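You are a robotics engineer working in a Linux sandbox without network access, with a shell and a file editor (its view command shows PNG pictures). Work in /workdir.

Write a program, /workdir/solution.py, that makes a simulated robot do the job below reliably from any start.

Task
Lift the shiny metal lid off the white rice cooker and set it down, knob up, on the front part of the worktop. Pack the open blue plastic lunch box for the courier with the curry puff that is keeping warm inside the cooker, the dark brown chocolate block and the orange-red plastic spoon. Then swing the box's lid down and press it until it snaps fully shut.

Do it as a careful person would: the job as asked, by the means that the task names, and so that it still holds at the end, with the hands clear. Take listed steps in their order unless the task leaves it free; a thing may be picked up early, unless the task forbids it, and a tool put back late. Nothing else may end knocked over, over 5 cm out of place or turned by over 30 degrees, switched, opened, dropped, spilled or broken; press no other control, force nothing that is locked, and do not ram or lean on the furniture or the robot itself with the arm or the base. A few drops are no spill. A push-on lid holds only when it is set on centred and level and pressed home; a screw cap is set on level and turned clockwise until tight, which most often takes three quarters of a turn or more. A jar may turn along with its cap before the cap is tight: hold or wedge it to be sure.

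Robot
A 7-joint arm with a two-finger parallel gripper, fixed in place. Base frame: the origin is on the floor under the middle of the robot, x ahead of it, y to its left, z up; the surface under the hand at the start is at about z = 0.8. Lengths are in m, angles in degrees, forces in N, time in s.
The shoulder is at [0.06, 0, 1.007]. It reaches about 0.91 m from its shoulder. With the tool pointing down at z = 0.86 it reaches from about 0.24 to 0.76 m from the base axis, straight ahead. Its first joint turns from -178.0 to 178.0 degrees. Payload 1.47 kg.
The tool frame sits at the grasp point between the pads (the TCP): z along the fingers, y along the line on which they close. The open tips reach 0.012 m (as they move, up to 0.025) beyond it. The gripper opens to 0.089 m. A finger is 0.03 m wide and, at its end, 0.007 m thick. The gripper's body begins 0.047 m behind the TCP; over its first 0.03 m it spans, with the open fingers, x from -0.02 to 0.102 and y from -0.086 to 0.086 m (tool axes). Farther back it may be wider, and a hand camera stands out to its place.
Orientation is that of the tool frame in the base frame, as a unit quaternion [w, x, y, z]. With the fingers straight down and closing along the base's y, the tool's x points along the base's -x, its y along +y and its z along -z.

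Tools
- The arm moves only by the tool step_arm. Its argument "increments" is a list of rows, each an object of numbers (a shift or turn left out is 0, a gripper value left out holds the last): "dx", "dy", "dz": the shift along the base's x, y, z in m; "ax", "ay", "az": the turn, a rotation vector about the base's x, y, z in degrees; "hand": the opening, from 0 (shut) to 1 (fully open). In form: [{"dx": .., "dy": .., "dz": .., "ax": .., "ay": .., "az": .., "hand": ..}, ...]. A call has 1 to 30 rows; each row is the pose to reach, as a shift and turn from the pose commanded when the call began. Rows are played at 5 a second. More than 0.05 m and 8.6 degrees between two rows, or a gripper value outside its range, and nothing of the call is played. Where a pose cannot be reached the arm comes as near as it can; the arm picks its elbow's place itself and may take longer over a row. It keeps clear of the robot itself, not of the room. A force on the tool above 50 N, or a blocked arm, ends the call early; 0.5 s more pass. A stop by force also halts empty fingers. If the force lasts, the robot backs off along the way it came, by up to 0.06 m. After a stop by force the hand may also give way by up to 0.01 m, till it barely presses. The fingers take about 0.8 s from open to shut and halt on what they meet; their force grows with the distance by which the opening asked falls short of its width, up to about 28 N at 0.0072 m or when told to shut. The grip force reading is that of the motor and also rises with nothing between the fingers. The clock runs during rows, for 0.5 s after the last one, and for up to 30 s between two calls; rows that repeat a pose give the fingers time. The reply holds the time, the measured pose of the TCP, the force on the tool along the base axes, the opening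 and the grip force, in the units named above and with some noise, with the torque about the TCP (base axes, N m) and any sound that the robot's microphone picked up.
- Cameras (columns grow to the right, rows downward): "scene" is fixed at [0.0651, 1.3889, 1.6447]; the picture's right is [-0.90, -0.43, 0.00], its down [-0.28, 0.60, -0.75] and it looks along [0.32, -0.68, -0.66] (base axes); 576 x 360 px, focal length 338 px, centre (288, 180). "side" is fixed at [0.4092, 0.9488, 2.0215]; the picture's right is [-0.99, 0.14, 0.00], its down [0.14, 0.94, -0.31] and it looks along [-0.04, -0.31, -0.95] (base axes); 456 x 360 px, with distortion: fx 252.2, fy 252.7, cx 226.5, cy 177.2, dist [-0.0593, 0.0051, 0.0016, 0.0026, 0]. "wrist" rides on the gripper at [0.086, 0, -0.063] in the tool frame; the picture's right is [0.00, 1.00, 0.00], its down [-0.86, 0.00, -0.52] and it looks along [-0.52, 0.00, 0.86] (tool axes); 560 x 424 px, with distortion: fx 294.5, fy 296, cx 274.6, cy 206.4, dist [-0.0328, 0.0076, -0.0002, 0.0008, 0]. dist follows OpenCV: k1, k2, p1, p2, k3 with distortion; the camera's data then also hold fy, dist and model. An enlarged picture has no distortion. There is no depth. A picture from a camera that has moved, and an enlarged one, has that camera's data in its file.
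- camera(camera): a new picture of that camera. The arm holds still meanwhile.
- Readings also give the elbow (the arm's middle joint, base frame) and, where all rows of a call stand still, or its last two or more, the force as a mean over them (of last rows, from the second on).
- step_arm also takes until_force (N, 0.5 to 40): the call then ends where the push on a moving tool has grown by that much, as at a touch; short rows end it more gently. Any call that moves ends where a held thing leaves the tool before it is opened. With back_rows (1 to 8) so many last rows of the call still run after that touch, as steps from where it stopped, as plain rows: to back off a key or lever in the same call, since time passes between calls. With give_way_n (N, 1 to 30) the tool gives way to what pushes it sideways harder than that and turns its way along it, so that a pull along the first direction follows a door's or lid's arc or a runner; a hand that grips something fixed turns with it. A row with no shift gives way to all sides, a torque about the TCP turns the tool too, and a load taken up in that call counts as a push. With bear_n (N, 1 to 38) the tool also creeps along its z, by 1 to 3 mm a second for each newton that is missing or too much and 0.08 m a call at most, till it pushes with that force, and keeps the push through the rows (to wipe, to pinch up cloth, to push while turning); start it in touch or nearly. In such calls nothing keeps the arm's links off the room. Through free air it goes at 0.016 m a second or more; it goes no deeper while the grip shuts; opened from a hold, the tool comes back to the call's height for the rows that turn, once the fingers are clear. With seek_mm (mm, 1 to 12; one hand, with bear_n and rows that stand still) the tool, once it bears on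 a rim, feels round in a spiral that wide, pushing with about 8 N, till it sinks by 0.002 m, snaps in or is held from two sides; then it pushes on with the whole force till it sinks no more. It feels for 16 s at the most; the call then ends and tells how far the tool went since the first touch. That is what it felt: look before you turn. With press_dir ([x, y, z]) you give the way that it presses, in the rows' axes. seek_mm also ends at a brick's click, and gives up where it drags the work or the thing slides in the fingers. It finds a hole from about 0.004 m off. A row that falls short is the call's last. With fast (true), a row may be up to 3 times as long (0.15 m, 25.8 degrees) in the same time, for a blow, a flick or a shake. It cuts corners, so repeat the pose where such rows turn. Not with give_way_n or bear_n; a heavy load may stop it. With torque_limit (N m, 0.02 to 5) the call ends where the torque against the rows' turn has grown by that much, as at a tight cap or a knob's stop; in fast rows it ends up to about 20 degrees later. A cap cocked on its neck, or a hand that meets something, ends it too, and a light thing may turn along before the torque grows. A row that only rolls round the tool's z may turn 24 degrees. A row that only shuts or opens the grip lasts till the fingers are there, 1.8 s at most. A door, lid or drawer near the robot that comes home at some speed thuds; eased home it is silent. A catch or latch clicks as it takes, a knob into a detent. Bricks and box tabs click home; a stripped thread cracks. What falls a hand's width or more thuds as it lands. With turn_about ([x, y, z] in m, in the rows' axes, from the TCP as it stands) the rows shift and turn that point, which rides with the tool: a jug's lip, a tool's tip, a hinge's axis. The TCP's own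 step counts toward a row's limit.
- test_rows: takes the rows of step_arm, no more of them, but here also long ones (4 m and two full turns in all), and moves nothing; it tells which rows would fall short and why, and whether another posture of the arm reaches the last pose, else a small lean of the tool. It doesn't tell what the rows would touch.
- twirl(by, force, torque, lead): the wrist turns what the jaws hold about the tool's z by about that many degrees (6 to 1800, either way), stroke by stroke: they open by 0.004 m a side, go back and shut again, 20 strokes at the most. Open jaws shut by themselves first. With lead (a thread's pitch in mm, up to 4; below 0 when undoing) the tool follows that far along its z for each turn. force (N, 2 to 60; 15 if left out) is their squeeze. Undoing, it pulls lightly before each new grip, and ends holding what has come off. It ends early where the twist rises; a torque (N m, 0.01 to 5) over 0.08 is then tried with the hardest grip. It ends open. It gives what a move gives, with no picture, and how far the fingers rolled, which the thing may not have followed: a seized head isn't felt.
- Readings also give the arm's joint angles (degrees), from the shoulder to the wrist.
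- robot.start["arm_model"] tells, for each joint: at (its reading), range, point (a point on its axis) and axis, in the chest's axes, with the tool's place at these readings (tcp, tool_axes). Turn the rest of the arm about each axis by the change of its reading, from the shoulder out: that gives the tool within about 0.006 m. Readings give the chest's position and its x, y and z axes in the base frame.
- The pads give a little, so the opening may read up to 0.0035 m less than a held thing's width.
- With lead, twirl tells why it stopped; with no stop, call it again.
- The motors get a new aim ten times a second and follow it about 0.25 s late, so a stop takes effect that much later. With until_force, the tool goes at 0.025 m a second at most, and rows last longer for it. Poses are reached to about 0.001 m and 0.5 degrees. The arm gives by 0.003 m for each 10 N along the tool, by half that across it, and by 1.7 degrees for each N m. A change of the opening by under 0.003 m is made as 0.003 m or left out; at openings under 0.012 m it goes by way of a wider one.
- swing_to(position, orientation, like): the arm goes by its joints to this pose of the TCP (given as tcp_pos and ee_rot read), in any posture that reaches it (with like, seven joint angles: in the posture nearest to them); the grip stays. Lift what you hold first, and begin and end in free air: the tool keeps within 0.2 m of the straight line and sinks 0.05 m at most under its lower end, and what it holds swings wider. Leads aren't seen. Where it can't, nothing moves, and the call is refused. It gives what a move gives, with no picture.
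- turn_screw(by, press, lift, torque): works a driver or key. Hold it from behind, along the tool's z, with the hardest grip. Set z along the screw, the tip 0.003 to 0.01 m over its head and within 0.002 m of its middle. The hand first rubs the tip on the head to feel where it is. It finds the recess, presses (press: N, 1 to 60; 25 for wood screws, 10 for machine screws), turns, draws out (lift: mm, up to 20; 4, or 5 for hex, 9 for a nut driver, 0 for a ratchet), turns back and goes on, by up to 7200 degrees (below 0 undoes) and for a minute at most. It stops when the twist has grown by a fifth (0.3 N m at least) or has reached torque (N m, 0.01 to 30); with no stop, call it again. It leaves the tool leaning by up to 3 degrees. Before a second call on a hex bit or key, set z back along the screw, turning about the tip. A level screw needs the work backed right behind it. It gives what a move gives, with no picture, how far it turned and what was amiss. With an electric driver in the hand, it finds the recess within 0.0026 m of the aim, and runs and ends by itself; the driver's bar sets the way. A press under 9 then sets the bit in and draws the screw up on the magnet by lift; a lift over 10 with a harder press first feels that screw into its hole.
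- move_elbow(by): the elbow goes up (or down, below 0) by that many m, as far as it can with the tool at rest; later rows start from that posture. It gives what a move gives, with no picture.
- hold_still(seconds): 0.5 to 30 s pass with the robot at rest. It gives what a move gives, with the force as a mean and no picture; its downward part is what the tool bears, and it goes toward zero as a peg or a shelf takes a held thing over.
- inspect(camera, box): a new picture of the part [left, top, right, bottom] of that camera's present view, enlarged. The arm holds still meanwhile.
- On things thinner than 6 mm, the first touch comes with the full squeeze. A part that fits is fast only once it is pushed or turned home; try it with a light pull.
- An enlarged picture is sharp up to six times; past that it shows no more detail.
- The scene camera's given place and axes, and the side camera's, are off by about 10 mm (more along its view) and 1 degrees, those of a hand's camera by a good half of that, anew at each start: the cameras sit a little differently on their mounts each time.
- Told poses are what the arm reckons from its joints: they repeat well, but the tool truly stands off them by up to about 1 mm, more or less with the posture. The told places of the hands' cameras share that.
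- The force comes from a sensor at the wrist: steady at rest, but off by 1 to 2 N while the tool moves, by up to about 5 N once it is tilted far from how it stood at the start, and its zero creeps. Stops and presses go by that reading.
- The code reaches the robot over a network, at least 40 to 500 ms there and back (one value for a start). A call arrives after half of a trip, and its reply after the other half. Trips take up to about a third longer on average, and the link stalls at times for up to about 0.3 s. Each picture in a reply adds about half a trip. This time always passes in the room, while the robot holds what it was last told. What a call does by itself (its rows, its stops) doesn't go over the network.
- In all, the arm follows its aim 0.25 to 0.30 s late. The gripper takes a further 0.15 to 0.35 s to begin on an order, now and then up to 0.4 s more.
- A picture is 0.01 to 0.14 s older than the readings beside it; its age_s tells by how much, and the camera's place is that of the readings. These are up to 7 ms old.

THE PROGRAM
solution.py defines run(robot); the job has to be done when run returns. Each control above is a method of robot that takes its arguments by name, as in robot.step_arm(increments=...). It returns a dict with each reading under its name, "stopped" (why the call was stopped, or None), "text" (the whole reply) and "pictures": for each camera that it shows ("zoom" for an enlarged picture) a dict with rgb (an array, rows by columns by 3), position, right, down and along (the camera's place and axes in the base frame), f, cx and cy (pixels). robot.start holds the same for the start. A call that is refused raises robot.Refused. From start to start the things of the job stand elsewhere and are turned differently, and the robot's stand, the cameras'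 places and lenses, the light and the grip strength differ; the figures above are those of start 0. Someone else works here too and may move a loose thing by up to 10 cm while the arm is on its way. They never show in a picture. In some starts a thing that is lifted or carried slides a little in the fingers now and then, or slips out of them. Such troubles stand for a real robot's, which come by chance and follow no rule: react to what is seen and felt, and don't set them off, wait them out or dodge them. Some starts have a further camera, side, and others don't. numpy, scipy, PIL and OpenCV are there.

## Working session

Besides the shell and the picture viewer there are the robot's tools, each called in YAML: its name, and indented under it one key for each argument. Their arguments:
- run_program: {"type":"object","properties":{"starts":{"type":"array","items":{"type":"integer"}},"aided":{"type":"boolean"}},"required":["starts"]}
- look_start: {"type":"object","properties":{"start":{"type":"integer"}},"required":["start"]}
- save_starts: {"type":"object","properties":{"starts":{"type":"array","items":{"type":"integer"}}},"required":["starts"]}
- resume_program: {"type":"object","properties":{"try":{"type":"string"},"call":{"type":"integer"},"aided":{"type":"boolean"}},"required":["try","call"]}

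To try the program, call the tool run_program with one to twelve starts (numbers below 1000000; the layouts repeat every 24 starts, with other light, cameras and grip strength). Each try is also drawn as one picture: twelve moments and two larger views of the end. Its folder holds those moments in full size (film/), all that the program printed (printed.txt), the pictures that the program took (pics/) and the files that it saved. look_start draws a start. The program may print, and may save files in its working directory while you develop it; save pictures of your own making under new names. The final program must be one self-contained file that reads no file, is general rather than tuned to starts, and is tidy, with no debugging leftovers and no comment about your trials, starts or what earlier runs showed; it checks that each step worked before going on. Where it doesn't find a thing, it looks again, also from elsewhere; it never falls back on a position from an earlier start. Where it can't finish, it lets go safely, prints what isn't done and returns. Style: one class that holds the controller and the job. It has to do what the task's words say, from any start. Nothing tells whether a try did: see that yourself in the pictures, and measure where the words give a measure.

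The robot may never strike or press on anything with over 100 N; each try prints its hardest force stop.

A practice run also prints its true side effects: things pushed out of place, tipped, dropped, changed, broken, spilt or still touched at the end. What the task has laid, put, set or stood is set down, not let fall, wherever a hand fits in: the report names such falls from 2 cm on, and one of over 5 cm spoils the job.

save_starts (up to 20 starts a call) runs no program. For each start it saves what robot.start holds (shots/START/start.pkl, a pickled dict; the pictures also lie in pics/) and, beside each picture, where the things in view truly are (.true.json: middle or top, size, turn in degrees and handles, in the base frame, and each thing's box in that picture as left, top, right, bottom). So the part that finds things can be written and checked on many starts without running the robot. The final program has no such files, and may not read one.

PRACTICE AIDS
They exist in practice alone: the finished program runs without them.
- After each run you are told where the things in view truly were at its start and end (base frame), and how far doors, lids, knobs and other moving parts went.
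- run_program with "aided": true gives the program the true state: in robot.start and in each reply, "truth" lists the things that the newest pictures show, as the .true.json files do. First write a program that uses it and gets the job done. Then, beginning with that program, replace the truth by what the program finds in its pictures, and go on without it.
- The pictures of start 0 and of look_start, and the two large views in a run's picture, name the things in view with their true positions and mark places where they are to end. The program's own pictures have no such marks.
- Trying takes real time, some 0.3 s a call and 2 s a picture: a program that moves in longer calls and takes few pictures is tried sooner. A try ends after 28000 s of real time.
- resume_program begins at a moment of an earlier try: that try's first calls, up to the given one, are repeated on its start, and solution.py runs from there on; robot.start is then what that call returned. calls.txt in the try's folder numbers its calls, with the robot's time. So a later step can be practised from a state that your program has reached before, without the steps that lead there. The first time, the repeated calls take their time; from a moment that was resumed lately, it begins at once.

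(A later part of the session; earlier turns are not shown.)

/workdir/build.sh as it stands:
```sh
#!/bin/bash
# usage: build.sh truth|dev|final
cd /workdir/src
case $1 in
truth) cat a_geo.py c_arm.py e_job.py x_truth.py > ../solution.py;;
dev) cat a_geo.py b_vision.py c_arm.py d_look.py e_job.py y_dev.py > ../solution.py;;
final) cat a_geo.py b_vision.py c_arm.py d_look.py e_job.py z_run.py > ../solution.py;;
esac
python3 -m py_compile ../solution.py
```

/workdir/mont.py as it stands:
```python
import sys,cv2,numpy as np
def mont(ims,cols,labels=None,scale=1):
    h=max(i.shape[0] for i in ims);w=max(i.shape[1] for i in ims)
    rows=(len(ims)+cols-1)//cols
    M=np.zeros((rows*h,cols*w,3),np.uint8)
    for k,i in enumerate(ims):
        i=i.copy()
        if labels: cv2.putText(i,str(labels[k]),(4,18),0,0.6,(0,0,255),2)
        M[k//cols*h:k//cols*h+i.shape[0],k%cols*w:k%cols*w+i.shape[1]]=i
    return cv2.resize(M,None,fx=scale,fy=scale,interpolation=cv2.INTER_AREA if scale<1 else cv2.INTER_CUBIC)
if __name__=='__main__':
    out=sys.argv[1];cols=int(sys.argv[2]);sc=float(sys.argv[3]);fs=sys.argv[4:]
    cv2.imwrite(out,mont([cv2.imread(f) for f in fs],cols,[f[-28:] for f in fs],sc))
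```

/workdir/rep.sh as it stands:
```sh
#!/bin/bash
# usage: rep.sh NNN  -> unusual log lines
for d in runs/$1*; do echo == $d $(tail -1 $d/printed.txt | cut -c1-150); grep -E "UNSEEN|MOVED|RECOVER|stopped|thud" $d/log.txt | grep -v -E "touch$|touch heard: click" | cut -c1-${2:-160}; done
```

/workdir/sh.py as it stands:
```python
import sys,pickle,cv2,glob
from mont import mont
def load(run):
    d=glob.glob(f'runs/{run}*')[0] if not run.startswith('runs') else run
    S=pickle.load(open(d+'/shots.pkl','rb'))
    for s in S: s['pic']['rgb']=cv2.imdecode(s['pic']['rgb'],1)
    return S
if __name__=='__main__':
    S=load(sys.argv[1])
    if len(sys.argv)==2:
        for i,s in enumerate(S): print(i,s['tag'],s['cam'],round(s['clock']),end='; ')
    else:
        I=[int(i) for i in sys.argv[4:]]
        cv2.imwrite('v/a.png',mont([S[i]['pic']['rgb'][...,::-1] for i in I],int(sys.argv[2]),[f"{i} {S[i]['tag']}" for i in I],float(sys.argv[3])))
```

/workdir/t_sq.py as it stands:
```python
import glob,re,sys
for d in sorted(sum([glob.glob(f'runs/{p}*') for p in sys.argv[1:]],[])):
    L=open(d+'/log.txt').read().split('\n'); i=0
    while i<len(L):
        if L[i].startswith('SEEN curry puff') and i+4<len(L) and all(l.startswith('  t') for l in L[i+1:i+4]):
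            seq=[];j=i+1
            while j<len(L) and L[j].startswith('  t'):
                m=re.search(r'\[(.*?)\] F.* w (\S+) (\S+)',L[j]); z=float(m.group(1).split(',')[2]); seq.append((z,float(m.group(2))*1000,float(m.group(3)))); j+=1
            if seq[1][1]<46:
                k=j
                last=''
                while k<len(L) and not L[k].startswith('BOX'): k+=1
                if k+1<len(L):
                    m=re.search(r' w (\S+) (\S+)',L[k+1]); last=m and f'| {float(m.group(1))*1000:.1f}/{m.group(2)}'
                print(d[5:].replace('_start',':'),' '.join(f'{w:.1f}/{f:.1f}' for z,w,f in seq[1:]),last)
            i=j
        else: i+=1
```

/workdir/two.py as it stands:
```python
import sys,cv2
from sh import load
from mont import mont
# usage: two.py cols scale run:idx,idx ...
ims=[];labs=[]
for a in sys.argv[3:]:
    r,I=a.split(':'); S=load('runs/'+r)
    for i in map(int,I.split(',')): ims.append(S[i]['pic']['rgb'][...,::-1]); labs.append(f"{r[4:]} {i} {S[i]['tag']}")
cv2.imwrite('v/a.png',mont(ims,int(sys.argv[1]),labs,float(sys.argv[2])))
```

run_program:
  starts: [253,270,254,259]

```text
start 253: the program ran to its end; ended at 332 s after 128 calls; force stops 0; side effects: none; picture: runs/037_start253/film.png
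truly, at the start (base frame, m): rice cooker lid middle [0.69, 0.295, 0.982], turned -135.0 degrees; worktop top [0.4, 0.63, 0.8], turned 180.0 degrees; lunch box top [0.284, 0.119, 0.804], turned -83.0 degrees; chocolate block middle [0.244, 0.491, 0.81], turned 94.0 degrees; soup spoon middle [0.265, 0.382, 0.803], turned 131.0 degrees; lunch box lid middle [0.395, 0.132, 0.91], turned to 105.0 degrees (shut 0.0, open 105.0)
truly, at the end (base frame, m): rice cooker lid middle [0.35, 0.674, 0.828], turned -27.0 degrees; worktop top [0.4, 0.63, 0.8], turned 180.0 degrees; lunch box top [0.286, 0.12, 0.804], turned -83.0 degrees; chocolate block middle [0.258, 0.167, 0.814], turned -3.0 degrees; soup spoon middle [0.313, 0.124, 0.807], turned -82.0 degrees; lunch box lid middle [0.284, 0.119, 0.867], turned to -0.0 degrees (shut 0.0, open 105.0); lunch box middle [0.286, 0.12, 0.821], turned -83.0 degrees; mixer whisk middle [0.547, 0.05, 1.078], turned to -0.0 degrees (shut 0.0, open 360.0); water temperature dial middle [0.355, -0.19, 1.165], turned to 0.0 degrees (shut 0.0, open 240.0); dispenser tap middle [0.402, -0.19, 1.231], turned to 0.0 degrees (shut 0.0, open 60.0)
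truly, parts that move: lunch box lid turns from 0 (shut) to 105 (open) degrees: 105 at the start, -0 to 105 on the way, -0 at the end; mixer whisk turns from 0 (shut) to 360 (open) degrees: -0 at the start, -0 to -0 on the way, -0 at the end; dispenser tap turns from 0 (shut) to 60 (open) degrees: 0 at the start, 0 to 0 on the way, 0 at the end; water temperature dial turns from 0 (shut) to 240 (open) degrees: 0 at the start, 0 to 0 on the way, 0 at the end; mixer head turns from 0 (shut) to 52 (open) degrees: 52 at the start, 52 to 52 on the way, 52 at the end; cook lever turns from 0 (shut) to 16 (open) degrees: -0 at the start, -0 to -0 on the way, -0 at the end; cutlery unit top drawer slides from 0 (shut) to 380 (open) mm: 0 at the start, 0 to 0 on the way, 0 at the end; pot cupboard right door turns from 0 (shut) to 92 (open) degrees: 0 at the start, 0 to 0 on the way, 0 at the end
The lunch box is packed and shut.
kn=7 li=2 grcu=15 pacu=0 grch=0 pach=0 grsp=0 pasp=0 sw=1 cpu 29 t 332

start 270: the program ran to its end; ended at 358 s after 162 calls; force stops 0; side effects: none; picture: runs/037_start270/film.png
truly, at the start (base frame, m): rice cooker lid middle [0.69, -0.155, 0.982], turned -135.0 degrees; worktop top [0.4, 0.18, 0.8], turned 180.0 degrees; lunch box top [0.368, -0.279, 0.804], turned -71.0 degrees; chocolate block middle [0.368, 0.083, 0.81], turned -78.0 degrees; soup spoon middle [0.342, 0.207, 0.803], turned 159.0 degrees; lunch box lid middle [0.474, -0.243, 0.91], turned to 105.0 degrees (shut 0.0, open 105.0); cook lever middle [0.598, -0.063, 0.871], turned to -0.0 degrees (shut 0.0, open 16.0); canister lid middle [0.735, 0.04, 1.045], turned 180.0 degrees; mixer whisk middle [0.547, -0.4, 1.078], turned to -0.0 degrees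 (shut 0.0, open 360.0); rice cooker pot middle [0.69, -0.155, 0.899], turned -135.0 degrees; green canister middle [0.735, 0.04, 0.92], turned 180.0 degrees; mango middle [0.62, 0.227, 0.888], turned -160.0 degrees; lunch box middle [0.368, -0.279, 0.821], turned -71.0 degrees; rice cooker middle [0.687, -0.152, 0.875], turned -135.0 degrees; cinnamon jar middle [0.83, 0.02, 1.115], turned -122.0 degrees; oregano jar middle [0.83, -0.035, 1.105], turned -112.0 degrees
truly, at the end (base frame, m): rice cooker lid middle [0.391, 0.41, 0.828], turned -47.0 degrees; worktop top [0.4, 0.18, 0.8], turned 180.0 degrees; lunch box top [0.369, -0.28, 0.804], turned -71.0 degrees; chocolate block middle [0.332, -0.234, 0.814], turned 160.0 degrees; soup spoon middle [0.396, -0.266, 0.807], turned -72.0 degrees; lunch box lid middle [0.367, -0.28, 0.867], turned to -0.0 degrees (shut 0.0, open 105.0); lunch box middle [0.369, -0.28, 0.821], turned -71.0 degrees; mixer whisk middle [0.547, -0.4, 1.078], turned to -0.0 degrees (shut 0.0, open 360.0); water temperature dial middle [0.355, -0.64, 1.165], turned to 0.0 degrees (shut 0.0, open 240.0); dispenser tap middle [0.402, -0.64, 1.231], turned to 0.0 degrees (shut 0.0, open 60.0); cook lever middle [0.598, -0.063, 0.871], turned to -0.0 degrees (shut 0.0, open 16.0); rice cooker pot middle [0.69, -0.154, 0.899], turned -135.0 degrees; mixer head middle [0.729, -0.4, 1.142], turned to 52.0 degrees (shut 0.0, open 52.0); rice cooker middle [0.687, -0.152, 0.875], turned -135.0 degrees; rice cooker cord middle [0.686, -0.271, 0.812]
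truly, parts that move: lunch box lid turns from 0 (shut) to 105 (open) degrees: 105 at the start, -0 to 105 on the way, -0 at the end; cook lever turns from 0 (shut) to 16 (open) degrees: -0 at the start, -0 to -0 on the way, -0 at the end; mixer whisk turns from 0 (shut) to 360 (open) degrees: -0 at the start, -0 to -0 on the way, -0 at the end; mixer head turns from 0 (shut) to 52 (open) degrees: 52 at the start, 52 to 52 on the way, 52 at the end; cutlery unit top drawer slides from 0 (shut) to 380 (open) mm: 0 at the start, 0 to 0 on the way, 0 at the end; water temperature dial turns from 0 (shut) to 240 (open) degrees: 0 at the start, 0 to 0 on the way, 0 at the end; pot cupboard right door turns from 0 (shut) to 92 (open) degrees: 0 at the start, 0 to 0 on the way, 0 at the end; pot cupboard left door turns from 0 (shut) to 92 (open) degrees: 0 at the start, 0 to 0 on the way, 0 at the end
move_lid: stopped in row 5: the held thing left the tool; the commanded pose is now the measured one
pack: stopped in row 4: the held thing left the tool; the commanded pose is now the measured one
The lunch box is packed and shut.
kn=6 kn=6 li=6 grcu=11 pacu=0 grcu=4 pacu=0 grch=0 pach=0 grsp=0 pasp=0 sw=0 cpu 35 t 358

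start 254: the program ran to its end; ended at 308 s after 137 calls; force stops 0; side effects: none; picture: runs/037_start254/film.png
truly, at the start (base frame, m): rice cooker lid middle [0.696, -0.35, 0.982], turned 180.0 degrees; worktop top [0.728, 0.092, 0.8], turned 135.0 degrees; lunch box top [0.345, -0.123, 0.804], turned -137.0 degrees; chocolate block middle [0.52, -0.222, 0.81], turned 30.0 degrees; soup spoon middle [0.542, 0.023, 0.803], turned -176.0 degrees; lunch box lid middle [0.422, -0.205, 0.91], turned to 105.0 degrees (shut 0.0, open 105.0); mixer whisk middle [0.422, -0.422, 1.078], turned to -0.0 degrees (shut 0.0, open 360.0); water temperature dial middle [0.117, -0.456, 1.165], turned to 0.0 degrees (shut 0.0, open 240.0); lunch box middle [0.345, -0.123, 0.821], turned -137.0 degrees; mixer head middle [0.551, -0.551, 1.142], turned to 52.0 degrees (shut 0.0, open 52.0); dispenser tap middle [0.15, -0.489, 1.231], turned to 0.0 degrees (shut 0.0, open 60.0); cook lever middle [0.696, -0.22, 0.871], turned to -0.0 degrees (shut 0.0, open 16.0); rice cooker pot middle [0.696, -0.35, 0.899], turned 180.0 degrees; rice cooker middle [0.696, -0.346, 0.875], turned 180.0 degrees
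truly, at the end (base frame, m): rice cooker lid middle [0.755, 0.174, 0.828], turned -117.0 degrees; worktop top [0.728, 0.092, 0.8], turned 135.0 degrees; lunch box top [0.347, -0.124, 0.804], turned -137.0 degrees; chocolate block middle [0.295, -0.14, 0.814], turned -165.0 degrees; soup spoon middle [0.364, -0.143, 0.807], turned 44.0 degrees; lunch box lid middle [0.345, -0.122, 0.867], turned to -0.0 degrees (shut 0.0, open 105.0); lunch box middle [0.347, -0.124, 0.821], turned -137.0 degrees; mixer whisk middle [0.422, -0.422, 1.078], turned to -0.0 degrees (shut 0.0, open 360.0); water temperature dial middle [0.117, -0.456, 1.165], turned to 0.0 degrees (shut 0.0, open 240.0); cook lever middle [0.696, -0.22, 0.871], turned to -0.0 degrees (shut 0.0, open 16.0)
truly, parts that move: lunch box lid turns from 0 (shut) to 105 (open) degrees: 105 at the start, -0 to 105 on the way, -0 at the end; mixer whisk turns from 0 (shut) to 360 (open) degrees: -0 at the start, -0 to -0 on the way, -0 at the end; water temperature dial turns from 0 (shut) to 240 (open) degrees: 0 at the start, 0 to 0 on the way, 0 at the end; mixer head turns from 0 (shut) to 52 (open) degrees: 52 at the start, 52 to 52 on the way, 52 at the end; dispenser tap turns from 0 (shut) to 60 (open) degrees: 0 at the start, 0 to 0 on the way, 0 at the end; cook lever turns from 0 (shut) to 16 (open) degrees: -0 at the start, -0 to -0 on the way, -0 at the end; pot cupboard left door turns from 0 (shut) to 92 (open) degrees: 0 at the start, 0 to 0 on the way, 0 at the end; cutlery unit top drawer slides from 0 (shut) to 380 (open) mm: 0 at the start, 0 to 0 on the way, 0 at the end
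The lunch box is packed and shut.
kn=7 li=4 grcu=13 grcu=24 pacu=0 grch=32 pach=0 grsp=0 pasp=0 sw=0 cpu 36 t 308

start 259: the program ran to its end; ended at 319 s after 125 calls; force stops 0; side effects: none; picture: runs/037_start259/film.png
truly, at the start (base frame, m): rice cooker lid middle [0.69, 0.195, 0.982], turned -135.0 degrees; worktop top [0.4, 0.53, 0.8], turned 180.0 degrees; lunch box top [0.339, 0.187, 0.804], turned -162.0 degrees; chocolate block middle [0.394, 0.529, 0.81], turned -100.0 degrees; soup spoon middle [0.291, 0.351, 0.803], turned 19.0 degrees; lunch box lid middle [0.373, 0.081, 0.91], turned to 105.0 degrees (shut 0.0, open 105.0); mixer whisk middle [0.547, -0.05, 1.078], turned to -0.0 degrees (shut 0.0, open 360.0); mixer head middle [0.729, -0.05, 1.142], turned to 52.0 degrees (shut 0.0, open 52.0); lunch box middle [0.339, 0.187, 0.821], turned -162.0 degrees; rice cooker pot middle [0.69, 0.195, 0.899], turned -135.0 degrees; cook lever middle [0.598, 0.287, 0.871], turned to -0.0 degrees (shut 0.0, open 16.0); rice cooker middle [0.687, 0.198, 0.875], turned -135.0 degrees; stand mixer middle [0.65, -0.05, 0.924], turned -90.0 degrees; almond drop bottle middle [0.835, 0.097, 1.16], turned -125.0 degrees; baking soda jar middle [0.835, 0.097, 1.085], turned -125.0 degrees; garlic powder jar middle [0.83, 0.153, 1.097], turned -117.0 degrees
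truly, at the end (base frame, m): rice cooker lid middle [0.365, 0.734, 0.828], turned -85.0 degrees; worktop top [0.4, 0.53, 0.8], turned 180.0 degrees; lunch box top [0.339, 0.188, 0.804], turned -162.0 degrees; chocolate block middle [0.38, 0.223, 0.814], turned 128.0 degrees; soup spoon middle [0.346, 0.166, 0.807], turned -152.0 degrees; lunch box lid middle [0.339, 0.19, 0.867], turned to -0.0 degrees (shut 0.0, open 105.0); lunch box middle [0.339, 0.188, 0.821], turned -162.0 degrees; cook lever middle [0.598, 0.287, 0.871], turned to -0.0 degrees (shut 0.0, open 16.0); mixer whisk middle [0.547, -0.05, 1.078], turned to -0.0 degrees (shut 0.0, open 360.0); rice cooker pot middle [0.69, 0.195, 0.899], turned -135.0 degrees; rice cooker middle [0.687, 0.198, 0.875], turned -135.0 degrees; canister lid middle [0.735, 0.39, 1.045], turned 180.0 degrees
truly, parts that move: lunch box lid turns from 0 (shut) to 105 (open) degrees: 105 at the start, -0 to 105 on the way, -0 at the end; mixer whisk turns from 0 (shut) to 360 (open) degrees: -0 at the start, -0 to -0 on the way, -0 at the end; mixer head turns from 0 (shut) to 52 (open) degrees: 52 at the start, 52 to 52 on the way, 52 at the end; cook lever turns from 0 (shut) to 16 (open) degrees: -0 at the start, -0 to -0 on the way, -0 at the end; pot cupboard right door turns from 0 (shut) to 92 (open) degrees: 0 at the start, 0 to 0 on the way, 0 at the end
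The lunch box is packed and shut.
kn=9 li=5 grcu=11 pacu=0 grch=0 pach=0 grsp=0 pasp=2 sw=0 cpu 31 t 319
```

```bash
cd /workdir && for s in 253 270 254 259; do echo == $s; tail -9 runs/037_start$s/log.txt | grep -E "touch|limit" | cut -c1-70,100-170; done; ./rep.sh 037 | grep -v "^==" | cut -c1-130; python3 t_sq.py 036 037 | cut -c1-110; python3 - <<'E'
from sh import load
S=load('runs/037_start253'); print([(i,s['tag']) for i,s in enumerate(S)][7:])
E
python3 two.py 4 0.55 037_start253:10,13,18,21
```

```text
== 253
  t323 [0.2339, 0.114, 0.8988] F [0.9, 0.4, 1.0] w 0.0 21.7 [33, -55, n row 14: touch heard: click
  t327 [0.2338, 0.1138, 0.8986] F [0.2, -0.3, 1.0] w 0.0 22.6 [33, -55 in row 6: touch
== 270
  t351 [0.3195, -0.2934, 0.8976] F [-0.2, 0.2, 1.5] w 0.0 21.4 [-43, -d in row 15: touch heard: click
  t354 [0.3181, -0.2926, 0.8975] F [0.6, 0.0, 1.3] w 0.0 22.1 [-43, -1d in row 6: touch
== 254
  t301 [0.3117, -0.0855, 0.8991] F [-0.8, 0.2, 1.6] w 0.0 16.6 [-16, -ed in row 14: touch heard: click
  t304 [0.3116, -0.0855, 0.899] F [-0.3, -0.3, 0.4] w 0.0 16.7 [-16, -ed in row 6: touch
== 259
  t311 [0.3246, 0.2369, 0.8988] F [-0.2, 0.3, 1.8] w 0.0 22.9 [41, -17n row 16: touch heard: click
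  t315 [0.3236, 0.2362, 0.8987] F [0.1, 0.1, 1.4] w 0.0 22.3 [41, -17, row 6: touch
SEEN curry puff [ 0.7098 -0.3302  0.842 ] 132 0 score 0.90 shown 0.83 MOVED d 32 0.1s
  t54 [0.6878, -0.1533, 1.0416] F [0.1, -0.1, 0.2] w 0.0 18.5 [-7, 17, -7, 88, 2, 53, -1] stopped in row 5: the held thing left th
RECOVER RuntimeError: stopped in row 5: the held thing left the tool; the commanded pose is now the measured one
  t146 [0.3884, -0.0825, 0.9534] F [-0.1, -0.3, 0.6] w 0.0384 0.0 [-13, -36, 0, 155, -2, 47, -12] stopped in row 4: the held thing
RECOVER RuntimeError: stopped in row 4: the held thing left the tool; the commanded pose is now the measured one
036:204 42.6/1.1 42.6/1.2 41.0/4.6 41.0/4.9 41.0/4.4 | 41.0/4.8
036:216 42.9/2.4 42.9/1.5 41.7/6.5 41.7/5.7 41.7/6.7 | 41.7/5.7
036:217 42.5/0.9 42.5/1.1 41.3/6.4 41.3/6.4 41.3/6.2 | 40.6/5.6
036:244 42.3/1.1 42.3/1.4 41.3/6.1 41.3/5.6 41.3/5.4 | 41.3/6.0
036:251 42.3/1.1 42.3/1.0 41.1/6.5 41.1/6.4 41.1/6.1 | 40.5/5.4
036:254 42.4/1.3 42.4/1.1 41.2/4.4 41.2/4.8 41.2/4.9 | 41.2/4.8
036:259 42.3/1.2 42.3/1.2 41.2/5.2 41.2/5.5 41.2/5.0 | 41.2/5.4
036:263 42.4/0.6 42.4/0.3 40.4/5.1 40.4/5.1 40.4/4.6 | 40.0/4.5
036:270 42.3/0.8 42.3/0.2 40.8/5.4 40.8/5.7 40.8/5.2 | 40.5/4.7
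036:278 42.9/0.6 42.9/0.4 40.8/7.5 40.8/7.1 40.8/7.5 | 40.3/5.1
036:279 42.3/2.0 42.3/1.5 41.1/6.0 41.1/6.4 41.1/6.9 | 41.1/6.6
037:253 42.8/1.9 42.8/1.6 41.8/6.4 41.8/6.4 41.8/5.9 | 41.8/6.6
037:254 43.6/2.4 43.6/2.3 46.0/0.2 42.4/5.9 42.4/6.1 42.4/5.8 | 42.4/5.6
037:259 42.9/1.3 42.9/1.8 41.2/6.3 41.2/6.6 41.2/7.1 | 41.2/6.0
037:270 42.3/1.4 42.3/1.3 41.1/5.8 41.1/6.1 41.1/5.6 | 40.5/5.5
037:270 42.0/0.4 42.0/0.7 40.5/5.7 40.5/5.1 40.5/5.6 | 40.5/5.5
[(7, 'overview'), (8, 'spot lid'), (9, 'spot lid'), (10, 'spot lid'), (11, 'spot curry puff'), (12, 'spot curry puff'), (13, 'spot curry puff'), (14, 'check box'), (15, 'spot chocolate'), (16, 'spot chocolate'), (17, 'check box'), (18, 'spot spoon'), (19, 'spot spoon'), (20, 'check box'), (21, 'spot box'), (22, 'check box'), (23, 'spot box')]
```

View /workdir/v/a.png

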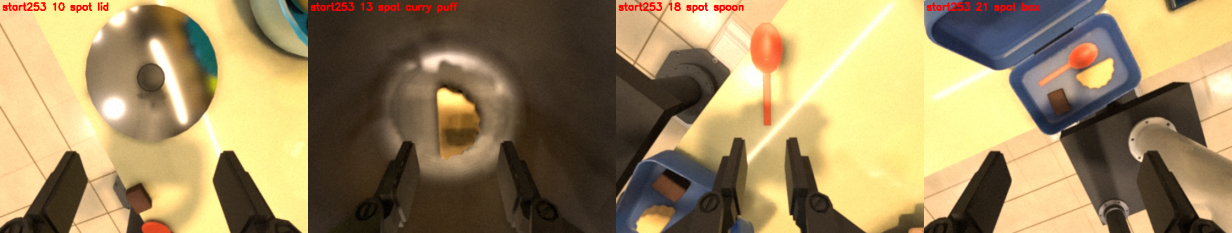

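```bash
cd /workdir && ./build.sh final && wc -l solution.py && awk 'length>120 {print FNR": "length}' solution.py; grep -n -i -E "open\(|pickle|truth|debug|start [0-9]|earlier run|trial" solution.py; grep -n "^class \|^import\|^from" solution.py; grep -n "#" solution.py | grep -v -- "-----" | cut -c1-130; md5sum solution.py
```

```text
1512 solution.py
7:from collections import defaultdict
8:from functools import cache
9:from itertools import cycle
10:from types import SimpleNamespace
12:import cv2
13:import numpy as np
14:from scipy import ndimage
15:from scipy.optimize import differential_evolution, least_squares
16:from scipy.signal import fftconvolve
17:from scipy.spatial.transform import Rotation
658:class LunchPacker:
19:# Sizes are in metres, angles in radians unless they go through DEG.
41:# How each thing is gripped: spare opening, height of the fingertips and of the grip over its foot,
42:# the hand's most skew and roll, its least and most pitch, and its least, best and most shift along it.
43:# The spoon's thin handle is pinched with the corners of the pads, which reach down to the worktop.
54:# The costs above which a pose is too tight to be worth trying, and too tight to be safe.
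57:# Where the items go in the box's frame; the lane along the hinge is kept for the spoon.
63:# The lid's middle is aimed this far behind the worktop's front edge.
66:# The logarithm of the brightness from which a colour channel may be clipped.
1366:        # Should the lid not come to stand here, the next spot has to be another.
57ffd47b4888181fdb2174b9b636a64b  solution.py
```

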